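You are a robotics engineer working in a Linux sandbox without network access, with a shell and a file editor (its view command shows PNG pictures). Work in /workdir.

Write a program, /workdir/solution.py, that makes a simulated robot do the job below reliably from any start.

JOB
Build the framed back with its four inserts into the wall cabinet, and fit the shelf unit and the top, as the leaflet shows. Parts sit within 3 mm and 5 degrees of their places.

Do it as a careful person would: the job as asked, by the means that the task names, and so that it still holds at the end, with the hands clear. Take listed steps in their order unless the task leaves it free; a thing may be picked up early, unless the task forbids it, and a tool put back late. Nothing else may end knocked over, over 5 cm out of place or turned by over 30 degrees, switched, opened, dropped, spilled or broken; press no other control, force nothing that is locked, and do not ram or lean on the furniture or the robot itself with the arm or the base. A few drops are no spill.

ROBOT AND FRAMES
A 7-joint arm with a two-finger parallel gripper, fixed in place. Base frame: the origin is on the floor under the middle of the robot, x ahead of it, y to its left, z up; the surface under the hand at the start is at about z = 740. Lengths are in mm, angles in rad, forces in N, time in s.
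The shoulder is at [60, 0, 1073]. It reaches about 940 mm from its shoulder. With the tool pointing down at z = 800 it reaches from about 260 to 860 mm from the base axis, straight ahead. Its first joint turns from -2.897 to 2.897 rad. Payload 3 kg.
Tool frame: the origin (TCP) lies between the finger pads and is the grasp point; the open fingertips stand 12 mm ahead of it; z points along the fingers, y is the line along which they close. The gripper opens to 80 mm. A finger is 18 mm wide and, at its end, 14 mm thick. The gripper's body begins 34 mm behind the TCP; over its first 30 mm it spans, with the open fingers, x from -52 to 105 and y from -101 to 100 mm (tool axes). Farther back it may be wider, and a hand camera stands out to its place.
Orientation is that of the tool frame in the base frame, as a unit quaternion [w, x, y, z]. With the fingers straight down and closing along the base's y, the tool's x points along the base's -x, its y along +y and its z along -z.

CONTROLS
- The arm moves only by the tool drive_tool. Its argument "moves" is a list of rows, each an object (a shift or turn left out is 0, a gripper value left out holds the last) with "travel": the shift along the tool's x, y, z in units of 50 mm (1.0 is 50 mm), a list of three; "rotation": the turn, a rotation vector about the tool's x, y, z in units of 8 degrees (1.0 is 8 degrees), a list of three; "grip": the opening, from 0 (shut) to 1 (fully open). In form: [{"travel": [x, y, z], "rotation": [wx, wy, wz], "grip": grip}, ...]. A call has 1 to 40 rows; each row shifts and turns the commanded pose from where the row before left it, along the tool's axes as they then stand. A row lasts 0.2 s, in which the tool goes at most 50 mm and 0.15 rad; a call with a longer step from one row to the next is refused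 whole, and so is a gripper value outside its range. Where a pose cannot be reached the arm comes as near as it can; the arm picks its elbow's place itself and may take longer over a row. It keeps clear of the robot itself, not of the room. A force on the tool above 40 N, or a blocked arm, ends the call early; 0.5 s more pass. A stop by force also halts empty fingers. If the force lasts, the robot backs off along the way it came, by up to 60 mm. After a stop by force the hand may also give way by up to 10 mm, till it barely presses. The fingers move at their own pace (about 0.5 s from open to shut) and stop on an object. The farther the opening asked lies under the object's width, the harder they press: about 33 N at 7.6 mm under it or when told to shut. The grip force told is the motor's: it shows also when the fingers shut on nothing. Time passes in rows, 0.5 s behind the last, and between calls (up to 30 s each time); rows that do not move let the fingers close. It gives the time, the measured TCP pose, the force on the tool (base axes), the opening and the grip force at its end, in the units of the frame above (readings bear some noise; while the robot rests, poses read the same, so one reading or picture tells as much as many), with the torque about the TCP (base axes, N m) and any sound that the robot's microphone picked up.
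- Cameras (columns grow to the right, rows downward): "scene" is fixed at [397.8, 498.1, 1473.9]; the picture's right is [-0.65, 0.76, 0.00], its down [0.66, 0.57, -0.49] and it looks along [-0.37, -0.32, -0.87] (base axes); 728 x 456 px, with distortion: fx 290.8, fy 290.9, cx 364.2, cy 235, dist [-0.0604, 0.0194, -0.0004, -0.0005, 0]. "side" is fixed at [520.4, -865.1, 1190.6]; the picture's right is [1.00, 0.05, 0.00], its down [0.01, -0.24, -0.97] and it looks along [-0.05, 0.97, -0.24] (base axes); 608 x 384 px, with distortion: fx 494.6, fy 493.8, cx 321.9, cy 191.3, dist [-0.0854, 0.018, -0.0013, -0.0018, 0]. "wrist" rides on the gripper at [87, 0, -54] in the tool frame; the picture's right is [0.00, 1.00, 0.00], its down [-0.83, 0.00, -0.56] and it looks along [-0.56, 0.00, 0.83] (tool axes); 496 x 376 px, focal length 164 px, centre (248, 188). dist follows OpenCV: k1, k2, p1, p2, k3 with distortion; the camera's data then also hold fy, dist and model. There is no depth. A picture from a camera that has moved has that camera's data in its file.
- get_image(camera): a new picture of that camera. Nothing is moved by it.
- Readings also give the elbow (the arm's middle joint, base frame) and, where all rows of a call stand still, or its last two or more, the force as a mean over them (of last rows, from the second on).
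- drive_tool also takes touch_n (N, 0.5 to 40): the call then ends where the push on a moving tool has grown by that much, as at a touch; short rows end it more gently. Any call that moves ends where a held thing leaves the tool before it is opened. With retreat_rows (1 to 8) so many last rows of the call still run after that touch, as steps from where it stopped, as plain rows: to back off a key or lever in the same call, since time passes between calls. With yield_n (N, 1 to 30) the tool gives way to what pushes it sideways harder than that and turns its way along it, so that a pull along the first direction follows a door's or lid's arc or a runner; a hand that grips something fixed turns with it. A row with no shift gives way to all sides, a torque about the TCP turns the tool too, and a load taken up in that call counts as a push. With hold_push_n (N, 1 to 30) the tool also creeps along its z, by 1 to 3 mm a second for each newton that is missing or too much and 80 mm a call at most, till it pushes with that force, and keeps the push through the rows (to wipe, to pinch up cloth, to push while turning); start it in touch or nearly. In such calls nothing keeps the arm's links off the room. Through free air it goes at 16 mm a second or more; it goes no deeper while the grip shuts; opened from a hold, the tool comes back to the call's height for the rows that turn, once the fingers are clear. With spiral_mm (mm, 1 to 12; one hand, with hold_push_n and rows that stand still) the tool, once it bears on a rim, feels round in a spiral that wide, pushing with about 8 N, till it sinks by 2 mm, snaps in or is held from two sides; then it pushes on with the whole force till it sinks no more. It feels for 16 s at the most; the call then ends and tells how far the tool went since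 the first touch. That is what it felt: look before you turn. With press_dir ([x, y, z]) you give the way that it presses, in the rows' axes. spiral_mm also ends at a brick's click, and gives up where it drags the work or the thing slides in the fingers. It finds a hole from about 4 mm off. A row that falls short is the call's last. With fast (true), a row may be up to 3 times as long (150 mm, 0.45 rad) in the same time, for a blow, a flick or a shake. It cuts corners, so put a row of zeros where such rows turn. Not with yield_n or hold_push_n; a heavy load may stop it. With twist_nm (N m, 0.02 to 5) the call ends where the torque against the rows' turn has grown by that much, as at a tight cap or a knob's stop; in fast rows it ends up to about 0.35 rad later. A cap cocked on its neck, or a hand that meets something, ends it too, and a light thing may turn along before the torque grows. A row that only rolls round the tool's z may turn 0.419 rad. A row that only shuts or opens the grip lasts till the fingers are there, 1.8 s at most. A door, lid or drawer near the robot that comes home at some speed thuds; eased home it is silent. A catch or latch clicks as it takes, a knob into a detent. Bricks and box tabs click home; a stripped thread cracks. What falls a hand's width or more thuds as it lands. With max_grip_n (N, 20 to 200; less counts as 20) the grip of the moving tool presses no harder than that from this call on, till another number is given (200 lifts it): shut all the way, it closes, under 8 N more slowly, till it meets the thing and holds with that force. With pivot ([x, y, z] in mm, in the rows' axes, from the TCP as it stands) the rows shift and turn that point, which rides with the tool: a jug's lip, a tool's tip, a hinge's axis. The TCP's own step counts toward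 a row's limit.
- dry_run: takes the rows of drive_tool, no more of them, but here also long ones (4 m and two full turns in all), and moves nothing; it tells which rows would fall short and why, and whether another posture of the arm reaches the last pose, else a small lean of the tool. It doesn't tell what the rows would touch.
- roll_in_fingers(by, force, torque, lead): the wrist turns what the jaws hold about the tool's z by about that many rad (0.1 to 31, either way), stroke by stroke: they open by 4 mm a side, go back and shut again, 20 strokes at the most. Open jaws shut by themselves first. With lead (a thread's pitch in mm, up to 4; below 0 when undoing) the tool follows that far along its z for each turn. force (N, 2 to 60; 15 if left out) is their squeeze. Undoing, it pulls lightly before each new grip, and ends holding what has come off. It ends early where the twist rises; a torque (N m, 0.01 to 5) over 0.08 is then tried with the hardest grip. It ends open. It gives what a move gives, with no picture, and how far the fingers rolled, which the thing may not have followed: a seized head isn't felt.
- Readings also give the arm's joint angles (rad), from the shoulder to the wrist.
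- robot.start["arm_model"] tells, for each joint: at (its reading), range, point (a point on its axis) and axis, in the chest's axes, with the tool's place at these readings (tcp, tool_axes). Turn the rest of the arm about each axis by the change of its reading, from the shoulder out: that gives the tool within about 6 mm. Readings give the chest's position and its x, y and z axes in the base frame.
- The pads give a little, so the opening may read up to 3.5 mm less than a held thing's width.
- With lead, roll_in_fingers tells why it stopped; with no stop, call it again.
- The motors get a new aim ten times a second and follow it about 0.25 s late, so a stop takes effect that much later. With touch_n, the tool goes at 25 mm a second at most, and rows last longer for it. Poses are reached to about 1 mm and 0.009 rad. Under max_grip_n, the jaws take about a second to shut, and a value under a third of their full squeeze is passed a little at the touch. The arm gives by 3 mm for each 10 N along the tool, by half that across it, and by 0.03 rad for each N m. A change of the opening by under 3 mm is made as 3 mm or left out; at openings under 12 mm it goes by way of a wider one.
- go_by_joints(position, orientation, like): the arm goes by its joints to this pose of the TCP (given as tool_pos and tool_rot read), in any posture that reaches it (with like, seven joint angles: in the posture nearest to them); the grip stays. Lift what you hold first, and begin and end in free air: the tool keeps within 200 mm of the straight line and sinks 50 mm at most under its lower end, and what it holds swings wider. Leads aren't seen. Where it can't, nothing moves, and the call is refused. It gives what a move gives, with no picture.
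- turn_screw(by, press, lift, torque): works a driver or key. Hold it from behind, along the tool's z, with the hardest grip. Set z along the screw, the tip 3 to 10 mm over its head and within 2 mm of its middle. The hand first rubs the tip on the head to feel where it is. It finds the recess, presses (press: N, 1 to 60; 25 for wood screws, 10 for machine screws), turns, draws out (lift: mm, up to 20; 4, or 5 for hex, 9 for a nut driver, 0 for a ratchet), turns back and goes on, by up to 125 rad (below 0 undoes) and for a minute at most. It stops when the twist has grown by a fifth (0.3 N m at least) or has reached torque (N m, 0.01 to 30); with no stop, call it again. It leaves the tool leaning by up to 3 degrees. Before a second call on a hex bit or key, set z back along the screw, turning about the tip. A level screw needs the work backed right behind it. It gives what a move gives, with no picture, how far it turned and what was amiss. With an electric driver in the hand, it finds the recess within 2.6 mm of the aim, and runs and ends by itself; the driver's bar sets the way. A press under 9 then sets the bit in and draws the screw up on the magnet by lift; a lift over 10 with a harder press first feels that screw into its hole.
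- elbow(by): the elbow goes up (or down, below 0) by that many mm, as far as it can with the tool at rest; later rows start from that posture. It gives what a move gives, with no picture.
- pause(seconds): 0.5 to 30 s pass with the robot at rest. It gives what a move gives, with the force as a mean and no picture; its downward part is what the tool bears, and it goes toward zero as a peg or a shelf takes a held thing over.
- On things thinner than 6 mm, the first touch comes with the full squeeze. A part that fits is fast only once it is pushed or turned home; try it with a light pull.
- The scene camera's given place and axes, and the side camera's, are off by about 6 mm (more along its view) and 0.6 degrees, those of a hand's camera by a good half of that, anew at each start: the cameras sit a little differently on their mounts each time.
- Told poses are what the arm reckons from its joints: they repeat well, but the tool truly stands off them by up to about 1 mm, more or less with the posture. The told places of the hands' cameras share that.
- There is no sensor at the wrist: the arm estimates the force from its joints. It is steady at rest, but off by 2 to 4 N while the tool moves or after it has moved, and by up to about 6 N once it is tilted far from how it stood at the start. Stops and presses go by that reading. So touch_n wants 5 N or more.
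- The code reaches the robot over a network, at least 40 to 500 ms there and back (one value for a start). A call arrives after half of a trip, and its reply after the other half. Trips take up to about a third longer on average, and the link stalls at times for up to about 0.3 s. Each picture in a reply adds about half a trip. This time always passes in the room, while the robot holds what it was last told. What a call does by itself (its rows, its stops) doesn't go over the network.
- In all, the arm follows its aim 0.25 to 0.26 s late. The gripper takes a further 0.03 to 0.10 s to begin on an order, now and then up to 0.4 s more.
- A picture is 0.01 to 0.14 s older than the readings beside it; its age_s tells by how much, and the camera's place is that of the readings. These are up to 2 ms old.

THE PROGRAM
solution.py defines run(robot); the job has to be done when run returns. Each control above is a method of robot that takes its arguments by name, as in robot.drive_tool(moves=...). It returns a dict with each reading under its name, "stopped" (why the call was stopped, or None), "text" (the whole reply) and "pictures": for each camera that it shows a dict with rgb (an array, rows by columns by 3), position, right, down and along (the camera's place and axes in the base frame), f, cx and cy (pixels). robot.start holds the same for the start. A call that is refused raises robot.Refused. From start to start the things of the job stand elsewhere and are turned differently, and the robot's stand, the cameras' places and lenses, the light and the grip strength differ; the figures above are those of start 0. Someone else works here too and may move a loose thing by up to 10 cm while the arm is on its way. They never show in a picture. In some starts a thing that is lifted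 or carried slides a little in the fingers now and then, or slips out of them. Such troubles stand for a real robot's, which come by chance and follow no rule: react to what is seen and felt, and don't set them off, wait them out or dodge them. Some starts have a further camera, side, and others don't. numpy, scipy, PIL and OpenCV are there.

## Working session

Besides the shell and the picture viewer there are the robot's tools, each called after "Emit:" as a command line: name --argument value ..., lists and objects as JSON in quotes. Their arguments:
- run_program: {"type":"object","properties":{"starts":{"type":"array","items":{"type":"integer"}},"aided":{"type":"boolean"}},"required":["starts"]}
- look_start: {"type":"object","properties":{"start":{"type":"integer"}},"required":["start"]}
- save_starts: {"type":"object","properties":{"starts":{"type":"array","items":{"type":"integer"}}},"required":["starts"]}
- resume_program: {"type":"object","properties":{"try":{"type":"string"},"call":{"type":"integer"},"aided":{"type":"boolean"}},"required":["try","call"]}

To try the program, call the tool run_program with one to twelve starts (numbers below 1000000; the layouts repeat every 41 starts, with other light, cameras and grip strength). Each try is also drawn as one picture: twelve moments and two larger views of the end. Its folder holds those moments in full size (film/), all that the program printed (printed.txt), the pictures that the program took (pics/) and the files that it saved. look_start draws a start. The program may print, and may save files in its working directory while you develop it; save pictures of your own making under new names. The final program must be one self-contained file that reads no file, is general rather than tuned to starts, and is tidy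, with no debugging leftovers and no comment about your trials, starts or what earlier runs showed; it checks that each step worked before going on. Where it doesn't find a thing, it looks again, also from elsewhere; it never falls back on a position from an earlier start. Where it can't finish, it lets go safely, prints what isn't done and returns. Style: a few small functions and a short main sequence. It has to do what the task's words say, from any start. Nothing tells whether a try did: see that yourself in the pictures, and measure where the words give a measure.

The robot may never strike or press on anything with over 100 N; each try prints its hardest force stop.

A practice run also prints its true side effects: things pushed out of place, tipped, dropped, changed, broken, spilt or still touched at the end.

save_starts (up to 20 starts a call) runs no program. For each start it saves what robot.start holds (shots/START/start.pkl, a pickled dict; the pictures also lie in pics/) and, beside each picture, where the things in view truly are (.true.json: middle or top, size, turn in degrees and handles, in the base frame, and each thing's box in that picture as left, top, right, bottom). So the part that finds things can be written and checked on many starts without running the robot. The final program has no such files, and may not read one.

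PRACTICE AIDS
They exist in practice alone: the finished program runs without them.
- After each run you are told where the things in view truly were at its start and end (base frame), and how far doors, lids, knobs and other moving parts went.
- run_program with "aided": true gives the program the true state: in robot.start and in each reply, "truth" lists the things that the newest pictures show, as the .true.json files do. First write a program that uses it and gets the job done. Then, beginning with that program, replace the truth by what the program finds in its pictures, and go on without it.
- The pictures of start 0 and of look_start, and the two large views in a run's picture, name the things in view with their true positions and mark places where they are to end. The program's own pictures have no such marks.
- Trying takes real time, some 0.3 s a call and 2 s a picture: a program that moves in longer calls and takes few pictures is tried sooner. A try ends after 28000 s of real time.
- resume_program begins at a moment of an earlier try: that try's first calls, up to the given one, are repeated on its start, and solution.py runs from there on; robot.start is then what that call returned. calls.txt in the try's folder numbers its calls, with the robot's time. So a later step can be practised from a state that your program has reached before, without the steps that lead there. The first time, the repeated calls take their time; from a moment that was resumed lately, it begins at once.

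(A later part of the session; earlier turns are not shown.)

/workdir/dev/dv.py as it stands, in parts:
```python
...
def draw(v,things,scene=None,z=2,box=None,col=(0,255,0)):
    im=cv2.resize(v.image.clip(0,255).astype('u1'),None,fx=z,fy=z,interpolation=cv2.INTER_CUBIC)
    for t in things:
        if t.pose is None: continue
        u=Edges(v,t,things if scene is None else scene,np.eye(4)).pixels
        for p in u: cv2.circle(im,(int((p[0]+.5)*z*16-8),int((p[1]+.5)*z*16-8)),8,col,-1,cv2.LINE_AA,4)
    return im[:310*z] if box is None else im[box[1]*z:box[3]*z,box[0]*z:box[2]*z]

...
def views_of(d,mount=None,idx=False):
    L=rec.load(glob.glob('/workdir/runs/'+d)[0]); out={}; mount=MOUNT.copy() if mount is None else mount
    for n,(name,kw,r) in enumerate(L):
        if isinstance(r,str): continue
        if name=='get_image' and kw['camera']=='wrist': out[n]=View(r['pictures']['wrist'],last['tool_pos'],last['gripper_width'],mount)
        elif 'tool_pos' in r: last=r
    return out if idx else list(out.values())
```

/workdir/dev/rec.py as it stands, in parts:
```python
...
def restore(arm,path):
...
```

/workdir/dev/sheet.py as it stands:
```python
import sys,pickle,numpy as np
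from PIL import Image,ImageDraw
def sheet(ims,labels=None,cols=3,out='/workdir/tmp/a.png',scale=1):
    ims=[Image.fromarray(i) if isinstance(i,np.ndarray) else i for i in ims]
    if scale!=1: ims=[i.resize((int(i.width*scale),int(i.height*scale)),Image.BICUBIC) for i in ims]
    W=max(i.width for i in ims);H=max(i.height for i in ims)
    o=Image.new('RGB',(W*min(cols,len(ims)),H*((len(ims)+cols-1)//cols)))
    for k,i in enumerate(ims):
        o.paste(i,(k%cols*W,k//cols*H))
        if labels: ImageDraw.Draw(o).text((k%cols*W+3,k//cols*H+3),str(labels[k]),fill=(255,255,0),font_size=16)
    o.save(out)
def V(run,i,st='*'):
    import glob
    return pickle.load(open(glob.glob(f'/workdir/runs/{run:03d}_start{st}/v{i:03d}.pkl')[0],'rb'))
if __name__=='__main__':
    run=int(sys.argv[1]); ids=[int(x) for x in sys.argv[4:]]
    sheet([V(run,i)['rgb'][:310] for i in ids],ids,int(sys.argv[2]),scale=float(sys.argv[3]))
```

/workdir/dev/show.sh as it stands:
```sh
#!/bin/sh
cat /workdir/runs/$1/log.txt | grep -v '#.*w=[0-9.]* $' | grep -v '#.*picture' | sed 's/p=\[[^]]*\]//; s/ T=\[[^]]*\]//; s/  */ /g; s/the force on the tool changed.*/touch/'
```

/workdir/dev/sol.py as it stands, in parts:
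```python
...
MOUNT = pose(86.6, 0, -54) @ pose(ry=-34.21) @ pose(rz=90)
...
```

```bash
cd /workdir && dev/show.sh 021_start2 | sed -n '/STEP 4/,$p' | grep -v '#' | head -40; echo ======; dev/show.sh 021_start3 | sed -n '/STEP 5/,$p' | grep -E ' at |end|RETRY|grasp' | head -24; echo =====; dev/show.sh 021_start5 | sed -n '/STEP 3/,$p' | grep -v '#' | head -30
```

```text
STEP 4 insert
 grasp insert 0.6 [ -15. 0. -60. -0. -0. -180.] [-65.5 -46. 31. 0. 0. 0. ] [ 0.24 0.35 -0. 2. -0. 0.79 1.03]
 travel 29 32 2
 far fit 0.90 [ 0.08 0.11 0.07 -0.04 -0. -0.25]
 near fit 0.91 [ 0.37 -0.03 0.28 -0. 0.01 0.1 ]
 gripped 4.2 [-0.15 0.34 -0.42 -0.06 -0.02 -0.17]
 travel 24 27 2
 fit insert 0.74 [ 0.11 -0. 0.1 -0.1 -0.02 0.16] 0.79 [ 2.23 -0.12 -0.3 -0.11 1.94 0.03]
 fit carcass 0.89 [-0.34 0.46 0.07 0. 0. -0.03] 0.89 [-0.38 0.51 0.04 0. -0. -0.04]
 bot 0.86 [ 0.2 -0.1 -0.4] sti 0.56 [0.8 0.4 0. ] sti 0.00 [ 0.6 -0.1 0.6] mun 0.49 [-0.2 -0.2 -0. ]
 fit insert 0.69 [-0. 0.07 -0.02 0.1 0. 0.02] 0.70 [ 0.62 0.03 -0.5 0.06 0.21 0.02]
 fit carcass 0.89 [-0.05 -0.16 -0.03 0. 0. -0.06] 0.89 [-0.09 -0.18 0. 0. -0. -0.09]
 bot 0.89 [ 0.1 0.1 -0.4] sti 0.59 [0.8 0.4 0. ] sti 0.00 [ 0.6 -0.1 0.6] mun 0.60 [-0.2 -0.2 -0. ]
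 at [ 0. 0. 156. 0.] [ 1.3 0.82 157.56 0.21 0.25 0.21] 
 at [ 0. 0. 153. 0.] [ 1.34 0.86 157.22 0.48 0.49 0.1 ] 
 at [ 0. 0. 136. 0.] [ 0.65 -0.28 144.45 -0.07 -0.25 0.11] STOP
 at [ 0. 0. 136. 0.] [ -0.04 0.7 142.07 0.13 0.72 0.21] 
 fit insert 0.81 [-0.01 0.41 0.01 -0.1 -0.01 -0.28] 0.77 [ 0.12 0.07 2.27 -0.1 -0.27 0.08]
 fit carcass 0.66 [-2.39 -0.12 0.97 0. 0. -0.55] 0.95 [-4.25 1.03 0.38 0. -0. -1.24]
 bot 0.89 [ 0.1 0.2 -0.4] sti 0.45 [0.8 0.4 0. ] sti 0.00 [ 0.6 -0.1 0.6] mun 0.66 [-0.5 0.2 0. ]
 end [ 4.67 1.44 141.48 0.11 0.76 1.7 ]
 RETRY
 fit insert 0.75 [-0.01 -0.07 0.02 0.22 -0.01 -0.08] 0.76 [ 0.34 -0.14 1.49 0.2 -1.78 -0.01]
 fit carcass 0.91 [-2.58 1.28 0.23 0. 0. -0.43] 0.96 [-3.14 1.97 -0.09 0. -0. -0.61]
 bot 0.92 [ 0.1 0. -0.4] sti 0.53 [0.8 0.4 0. ] sti 0.00 [ 0.6 -0.1 0.6] mun 0.56 [-0.5 0.2 0. ]
 at [ 0. -0.7 156. 0. ] [ -0.57 -0.49 156.03 0.03 -0.24 0.17] 
 at [ 0. -0.7 153. 0. ] [ -0.25 -0.61 153.83 0.2 0.21 0.16] 
 at [ 0. -0.7 136. 0. ] [ -0.79 -0.57 150.56 0.15 0.32 0.27] STOP
 at [ 0. -0.7 136. 0. ] [ -0.71 -0.59 147.35 -0.21 0.28 0.28] STOP
 at [ 0. -0.7 136. 0. ] [ -0.74 -0.41 142.68 -0.15 0.43 0.43] STOP
 fit insert 0.73 [-0.05 -0.12 0.02 0.34 -0. -0.12] 0.84 [-0.71 0.03 3.94 0.18 -3.29 -0.3 ]
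 fit carcass 0.88 [-0.05 0.14 0.04 0. 0. -0.12] 0.88 [-0.13 0.11 0.09 0. -0. -0.18]
 bot 0.89 [ 0.1 0.1 -0.4] sti 0.43 [0.8 0.4 0. ] sti 0.00 [ 0.6 -0.1 0.6] mun 0.68 [-0.6 0.2 0. ]
 end [ -4.12 -0.36 139.54 0.1 3.23 0.44]
 RETRY
 fit insert 0.85 [ 0.01 0.19 0.06 0.21 -0.01 -0.22] 0.86 [-0.76 0.27 1.33 0.17 -2.3 -0.21]
 fit carcass 0.92 [-0.16 -0.08 0.13 0. -0. -0.07] 0.93 [-0.17 -0.08 0.14 0. -0. -0.08]
 bot 0.91 [ 0.1 0.2 -0.4] sti 0.54 [0.8 0.4 0. ] sti 0.00 [ 0.6 -0.1 0.6] mun 0.69 [-0.5 0.3 0. ]
 at [ 1. 0. 156. 0.] [ 0.85 -0.2 156.2 0.05 -0. 0.26] 
 at [ 1. 0. 153. 0.] [ 0.91 0.01 152.5 0.05 -0. 0.26] 
======
 grasp insert 5.6 [ -30. 0. -60. -18.82 -0. -179.01] [ 65.5 -46. 31. 0. 0. 180. ] [-0.04 0.47 0.08 1.8 0.14 1.03 -2.4 ]
 at [ 0. 0. 156. 0.] [ -1.41 0.39 156.03 -0. 0.09 -0.03] 
 at [ 0. 0. 153. 0.] [ -0.6 0.51 153.78 0.05 -0.01 -0.02] 
 at [ 0. 0. 136. 0.] [ -0.24 1.33 147.7 0.1 -0.47 0.24] STOP
 at [ 0. 0. 136. 0.] [ 0.04 0.38 139.99 0.02 -0.26 0.13] STOP
 at [ 0. 0. 136. 0.] [ 1.14 0.31 137.35 -0.01 -0.16 -0.03] 
 end [ -9.39 1.84 136.63 -0.22 -0.18 -2.1 ]
 at [ 0 0 75 0] [ 0.18 -0.52 74.32 -0.15 -0.16 0.05] 
 end [-4.5 2.9 74.38 -0.03 -0.1 -2.22]
 at [ 0 0 70 0] [-0. 0.45 70.39 0.04 -0.13 0.17] 
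 at [ 0 0 67 0] [ 1.05 0.6 69.62 0.19 -0.81 0.3 ] 
 at [ 0 0 -3 0] [ 0.76 0.95 67.62 0.06 -1.02 -0.02] STOP
 at [ 0 0 -3 0] [ 0.08 0.36 36.39 -0.04 0.08 0.06] STOP
 at [ 0 0 -3 0] [ 0.73 1.69 36.47 0.19 -0.09 -0.17] STOP
 end [ 4.35 1.24 36.48 0.32 -0.11 -1.68]
 RETRY
 at [ 0. -0.7 70. 0. ] [ 0.14 -0.81 72.15 -0.2 0.04 0.1 ] 
 at [ 0. -0.7 67. 0. ] [ 0.14 -0.66 69.95 -0.2 0.04 0.1 ] 
 at [ 0. -0.7 -3. 0. ] [ 0.03 0.51 39.78 -0.03 -0.03 -0.14] STOP
 at [ 0. -0.7 -3. 0. ] [ 0.45 0.08 38.18 -0.03 -0.03 -0.14] STOP
 at [ 0. -0.7 -3. 0. ] [ 0.59 0.69 36.84 0.17 0.05 -0.01] STOP
 end [-0.5 -0.11 37.39 0.07 0.33 0.22]
 RETRY
 at [ 1 0 70 0] [ 1.15 1.6 71.92 0.28 0.1 -0.1 ] 
=====
STEP 3 muntin
 grasp muntin 1.0 [ -0. 0. -60. 18.82 0. -179.01] [ 0. -46. 26. 0. 0. 0.] [ 1.69 0.45 -0.07 1.82 -0.13 1.04 -0.66]
 travel 36 39 2
 far fit 0.76 [-0.26 -0.37 0.09 -0. 0. -0.06]
 near fit 0.84 [ 0.18 0.36 -0.01 0.03 -0.01 0.23]
 gripped 12.0 [-0.04 0.2 0.13 0. -0.03 -0.26]
 travel 37 40 2
 fit muntin 0.67 [-0.04 0.45 -0.12 0.41 0. 0.08] 0.66 [-0.37 0.44 0.01 0.39 1.03 0.07]
 fit carcass 0.85 [-0.06 0.3 -0.05 -0. 0. 0.13] 0.85 [-0.06 0.32 -0.08 -0. 0. 0.14]
 bot 0.80 [ 0.3 -0.1 -0.4] sti 0.00 [-0.9 0.5 -0. ] sti 0.77 [ 0.8 0.5 -0.2]
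 fit muntin 0.64 [-0.09 0.03 -0.03 0.1 -0.01 0.07] 0.67 [-1.16 -0.43 -3.88 -0.63 1.45 -0.04]
 fit carcass 0.96 [ 0.41 -0.17 -0.23 -0. -0. -0.03] 0.95 [ 0.39 -0.18 -0.28 -0. -0. -0.04]
 bot 0.94 [ 0.3 0.1 -0.4] sti 0.48 [-0.9 0.5 -0. ] sti 0.92 [ 1.1 0.4 -0.2]
 at [ 0 0 17 0] [ 0.7 0.4 20.91 0.06 -0.2 0.11] STOP
 at [ 0 0 17 0] [ 0.54 -0.09 20.71 0.2 -0.27 0.23] 
 at [ 0 0 14 0] [ 0.47 -0.52 20.72 0.06 -0.2 0.11] STOP
 at [ 0 0 14 0] [ 0.62 -0.97 20.52 -0.17 -0.28 0.23] 
 at [ 0 0 -3 0] [ 0.47 -1.13 20.32 -0.25 -0.07 0.22] STOP
 at [ 0 0 -3 0] [-0.11 -1.31 20.02 -0.11 -0.13 0.24] STOP
 at [ 0 0 -3 0] [-0.03 -1.38 19.92 -0.1 -0.15 0.2 ] STOP
 fit muntin 0.61 [-0.03 -0.47 0.08 0.25 -0.01 0.02] 0.64 [-1.7 -0.19 0. 0.68 0.69 0.01]
 fit carcass 0.95 [-0.06 0.16 -0.09 -0. -0. 0.01] 0.95 [-0.06 0.16 -0.1 -0. -0. 0.01]
 bot 0.92 [ 0.2 0.5 -0.4] sti 0.43 [-0.9 0.5 -0. ] sti 0.85 [ 0.9 0.8 -0.2]
 end [ 0.21 0.24 19.92 0.13 -0.13 0.22]
 RETRY
 fit muntin 0.63 [-0.05 0.28 0.06 0.4 -0.01 -0.04] 0.63 [-1.23 0.38 -2.14 0.48 1.44 0.06]
 fit carcass 0.91 [ 0.03 0.05 -0.2 -0. -0. -0.01] 0.91 [ 0.03 0.05 -0.22 -0. 0. -0.01]
 bot 0.90 [ 0.2 0.5 -0.4] sti 0.59 [-0.9 0.5 -0. ] sti 0.91 [ 0.9 0.7 -0.2]
 at [ 0. -0.7 17. 0. ] [ 0.31 -0.22 28.46 0.11 -0.19 -0.05] 
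 at [ 0. -0.7 14. 0. ] [-0.69 -0.47 25.06 0.12 -0.19 -0.15] 
```

```bash
cd /workdir/dev && cat >> dv.py <<'E'
def step_pics(run,step):
    """call numbers of the pictures in a step"""
    out=[];on=False
    for l in open(f'/workdir/runs/{run}/log.txt'):
        if l.startswith('STEP'): on=int(l.split()[1])==step
        if on and l.strip().endswith('picture'): out.append(int(l.split()[0][1:]))
    return out
class A_: 
    def __init__(s): s.mount=MOUNT.copy()
def state(run,n=None):
    fs=sorted(glob.glob(f'/workdir/runs/{run}/state*.pkl'),key=lambda f:int(f.split('state')[-1][:-4]))
    if n is not None: fs=[f for f in fs if int(f.split('state')[-1][:-4])<=n]
    a=A_(); sc,ex=rec.restore(a,fs[-1]); return a,sc
def pics(run,step,which=None):
    a,sc=state(run); vs=views_of(run,a.mount,True); ids=step_pics(run,step)
    return [vs[i] for i in (ids if which is None else [ids[k] for k in which])]
E
python - <<'E'
from dv import *
ims=[draw(v,[],z=3,box=(130,0,370,300)) for v in pics('021_start2',4,(2,3,4))+pics('021_start3',5,(3,4))+pics('021_start5',3,(4,))]
sheet(ims,cols=3,scale=.8)
E
cd ..; dev/show.sh 021_start3 | sed -n '/STEP 5/,$p' | head -22;  dev/show.sh 021_start5 | sed -n '/STEP 3/,$p' | grep '#' | head -4;  grep -A3 'at \[ 0  0 17' runs/021_start5/log.txt | head
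```

```text
STEP 5 insert
 grasp insert 5.6 [ -30. 0. -60. -18.82 -0. -179.01] [ 65.5 -46. 31. 0. 0. 180. ] [-0.04 0.47 0.08 1.8 0.14 1.03 -2.4 ]
 travel 37 40 2
 far fit 0.85 [ 1.11 -0.03 0.06 0.01 0. 0. ]
 near fit 0.83 [ 0.09 0.43 0.09 0.09 0. -0.21]
 gripped 4.4 [-0.12 0.47 -0.31 -0.04 0. 0.05]
 travel 24 27 2
 fit insert 0.78 [-0.02 0.41 0. 0.09 -0. 0.05] 0.89 [-0.75 0.4 0. 0.04 -1.41 0.06]
 fit carcass 0.85 [ 0.03 0.24 -0.34 0. 0. 0. ] 0.85 [ 0.06 0.23 -0.38 0. 0. 0. ]
 bot 0.79 [ 0.5 0. -0.3] sti 0.00 [-0.4 0.2 0.1] sti 0.85 [ 0.2 -0. -0.1] mun 0.61 [-0.4 -0.3 -0. ] ins 0.87 [ 0.3 0.4 -0.1]
 fit insert 0.69 [-0. -0. 0.01 0.17 0. -0.03] 0.90 [ 3.45 -0.34 -1.94 0. 2.96 -0.07]
 fit carcass 0.92 [ 0.35 -0.26 -0.06 0. -0. -0.04] 0.92 [ 0.35 -0.28 -0.06 0. -0. -0.03]
 bot 0.85 [ 0.5 -0.2 -0.3] sti 0.00 [-0.4 0.2 0.1] sti 0.86 [ 0.2 -0.1 -0.1] mun 0.66 [-0.3 -0.3 -0. ] ins 0.87 [ 0.4 0.1 -0.1]
 at [ 0. 0. 156. 0.] [ -1.41 0.39 156.03 -0. 0.09 -0.03] 
 at [ 0. 0. 153. 0.] [ -0.6 0.51 153.78 0.05 -0.01 -0.02] 
 #210 drive t=261.3 F=[0.4, 1.4, 1.5] w=4.4 stopped in row 3: touch
 at [ 0. 0. 136. 0.] [ -0.24 1.33 147.7 0.1 -0.47 0.24] STOP
 #212 drive t=266.0 F=[1.9, -0.2, 0.7] w=4.4 stopped in row 2: touch
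 at [ 0. 0. 136. 0.] [ 0.04 0.38 139.99 0.02 -0.26 0.13] STOP
 at [ 0. 0. 136. 0.] [ 1.14 0.31 137.35 -0.01 -0.16 -0.03] 
 fit insert 0.87 [ 0.05 0.01 -0.01 0.13 0.01 -0.03] 0.89 [ 0.97 0.02 -1.06 0.1 1.07 -0.02]
 fit carcass 0.30 [-0.9 -0.12 -0.83 0. 0. 0.05] 0.93 [ 2.77 -9.32 0.43 -0. -0. 2.09]
 #142 drive t=177.2 F=[-1.3, 0.1, 0.5] w=10.9 stopped in row 1: touch
 #145 drive t=182.6 F=[-0.6, -0.6, 0.2] w=10.9 stopped in row 1: touch
 #148 drive t=187.8 F=[-0.1, -0.8, 0.4] w=10.9 stopped in row 2: touch
 #150 drive t=192.1 F=[0.0, -0.7, 1.4] w=10.9 stopped in row 2: touch
   at [ 0  0 17  0] [ 0.7   0.4  20.91  0.06 -0.2   0.11] STOP
  #143 drive t=180.6 p=[367.4, 440.3, 846.4] F=[-0.8, 0.4, 4.0] T=[0.06, 0.01, 0.03] w=10.9 
  #144 drive t=181.3 p=[367.5, 440.6, 846.4] F=[-1.6, -0.6, 6.8] T=[-0.09, 0.07, 0.06] w=10.9 
   at [ 0  0 17  0] [ 0.54 -0.09 20.71  0.2  -0.27  0.23] 
  #145 drive t=182.6 p=[367.7, 440.8, 846.4] F=[-0.6, -0.6, 0.2] T=[0.09, 0.07, 0.0] w=10.9 stopped in row 1: the force on the tool changed by as much a
   at [ 0  0 14  0] [ 0.47 -0.52 20.72  0.06 -0.2   0.11] STOP
  #146 drive t=185.9 p=[368.0, 441.3, 846.2] F=[-0.2, 0.0, 3.6] T=[0.03, 0.13, 0.07] w=10.9 
```

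View /workdir/tmp/a.png

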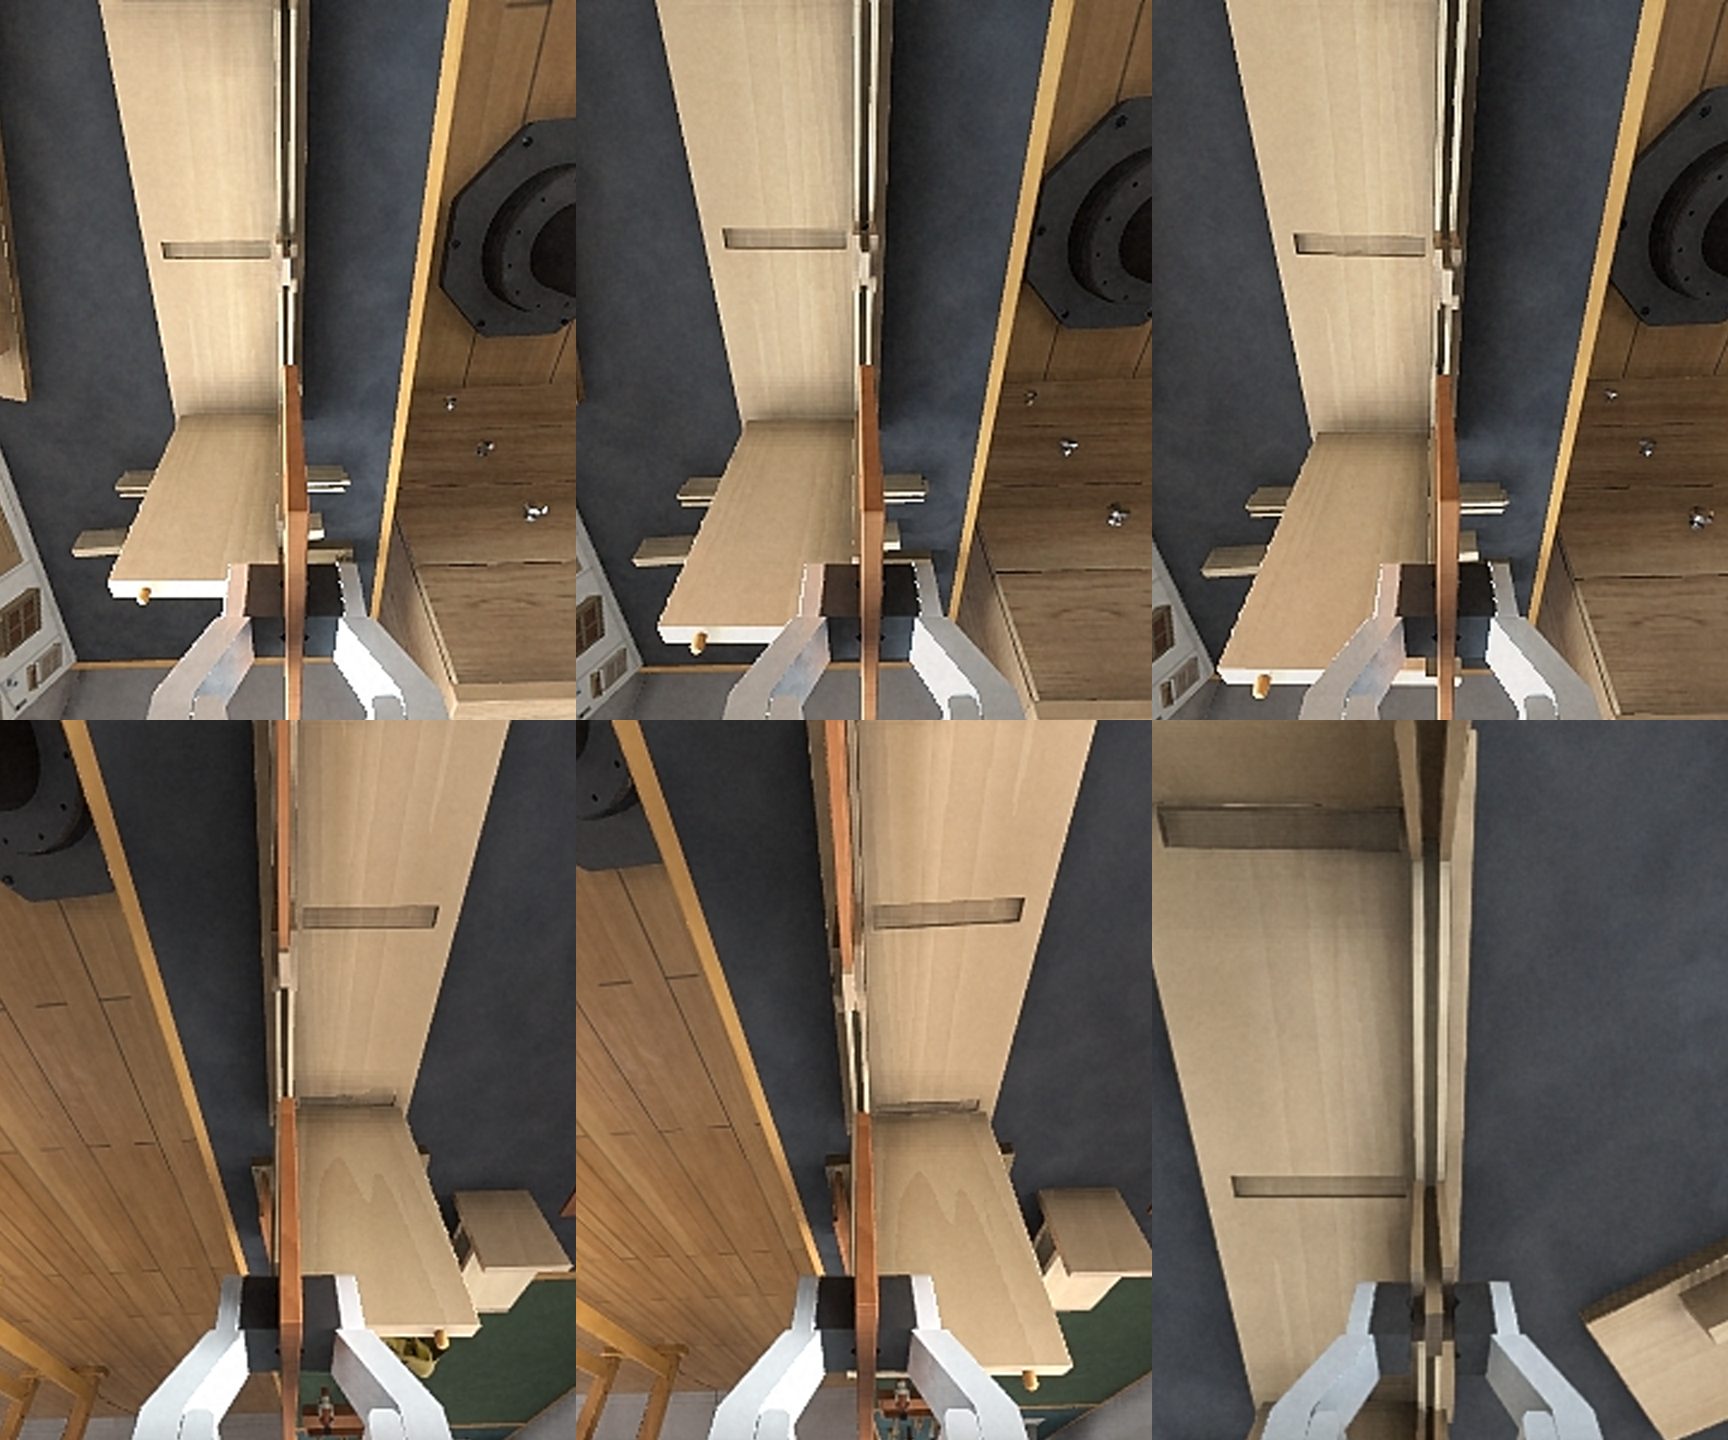

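```bash
cd /workdir && grep -E 'STEP|#.*w=' runs/021_start5/log.txt | sed 's/ F=.*w=/ w=/' | awk '/STEP/{print;next}{w=$0; sub(/.*w=/,"",w); split(w,a," "); if(a[1]!=p) print substr($0,1,70); p=a[1]}' | sed -n '/STEP 0/,$p'; dev/show.sh 021_start5 | sed -n '/STEP 0/,/STEP 3/p' | grep -E 'STEP|fit (bot|sti)|end'; cd dev; python - <<'E'
from dv import *
ims=[draw(v,[],z=4,box=(190,120,310,300)) for v in pics('021_start5',3,(2,3,4))+pics('021_start3',3,(2,3))]
sheet(ims,cols=5,scale=.75)
E
```

```text
STEP 0 bottom rail
  #31 drive t=54.4 p=[250.4, 606.2, 884.7] w=19.1 
  #38 drive t=60.9 p=[249.5, 605.7, 764.9] w=12.0 
  #58 drive t=83.3 p=[403.3, 406.6, 771.8] w=19.0 
STEP 1 stile
  #72 drive t=99.5 p=[117.1, 694.9, 890.9] w=12.0 
  #88 drive t=116.8 p=[459.7, 354.3, 911.9] w=19.0 
STEP 2 stile
  #101 drive t=132.2 p=[88.4, 647.6, 891.6] w=12.0 
  #118 drive t=148.9 p=[276.1, 527.4, 912.6] w=19.0 
STEP 3 muntin
  #132 drive t=163.5 p=[45.2, 613.8, 805.0] w=12.0 
  #133 drive t=164.6 p=[45.5, 613.9, 830.3] w=11.1 
  #135 go_by t=169.8 p=[367.2, 439.8, 1199.7] w=10.9 
  #161 drive t=206.7 p=[368.8, 440.8, 845.4] w=11.1 
  #167 drive t=214.9 p=[367.7, 440.9, 858.6] w=10.9 
  #172 drive t=219.2 p=[366.4, 441.0, 845.0] w=11.1 stopped in row 3: 
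STEP 0 bottom rail
 fit bottom rail 0.88 [-0.04 -0.02 0.2 -0. -0.07 -0.01] 0.88 [-0.02 -0.04 0.22 -0.01 -0.96 0.02]
 fit bottom rail 0.89 [-0.03 -0.02 0.12 0. -0.05 -0.02] 0.89 [-0. -0.03 0.03 0. -0.45 -0.01]
 fit bottom rail 0.87 [-0.05 -0. 0.22 -0.01 -0.07 0.03] 0.87 [-0.06 -0.02 0.65 -0.01 -0.59 0.04]
 end [ 0.73 0.56 14.12 0.03 -0.08 0.01]
 fit bottom rail 0.88 [-0.04 -0.01 0.18 0. -0.07 -0.02] 0.87 [-0.01 -0.02 0.13 0. -0.7 -0.01]
 end [ 0.85 -0.1 -0.39 -0.08 -0.03 0.17]
STEP 1 stile
 fit stile 0.86 [-0.09 0.12 -0.16 0.2 -0.01 -0.09] 0.86 [-0.58 0.09 -2.02 0.17 0.38 -0.06]
 fit stile 0.78 [-0.01 -0.06 -0.09 -0.04 0. 0.02] 0.78 [ 0.68 -0.05 -0.31 -0.04 -0.39 0.01]
 fit stile 0.84 [ 0.08 -0.03 0.1 0.09 -0.01 0.01] 0.83 [ 0.44 -0.03 -0.18 0.09 -0.62 0.01]
 end [-0.6 -0.21 -0.01 0.31 -0.06 -0.28]
STEP 2 stile
 fit stile 0.90 [-0.05 -0.32 -0.05 -0.04 0. 0.04] 0.88 [-0.6 -0.3 0.4 -0. 2.21 0. ]
 fit stile 0.85 [-0.05 0.03 -0.04 -0.02 -0. 0.01] 0.85 [ 0.21 0.03 -0.26 0.03 0.93 -0.01]
 fit stile 0.94 [ 0.04 0. 0.09 -0.01 -0.01 0.04] 0.94 [ 0.25 0.01 0.04 -0. -0.19 0.05]
 end [ 1.28 0.3 -0.13 -0.01 -0.13 0.15]
STEP 3 muntin
```

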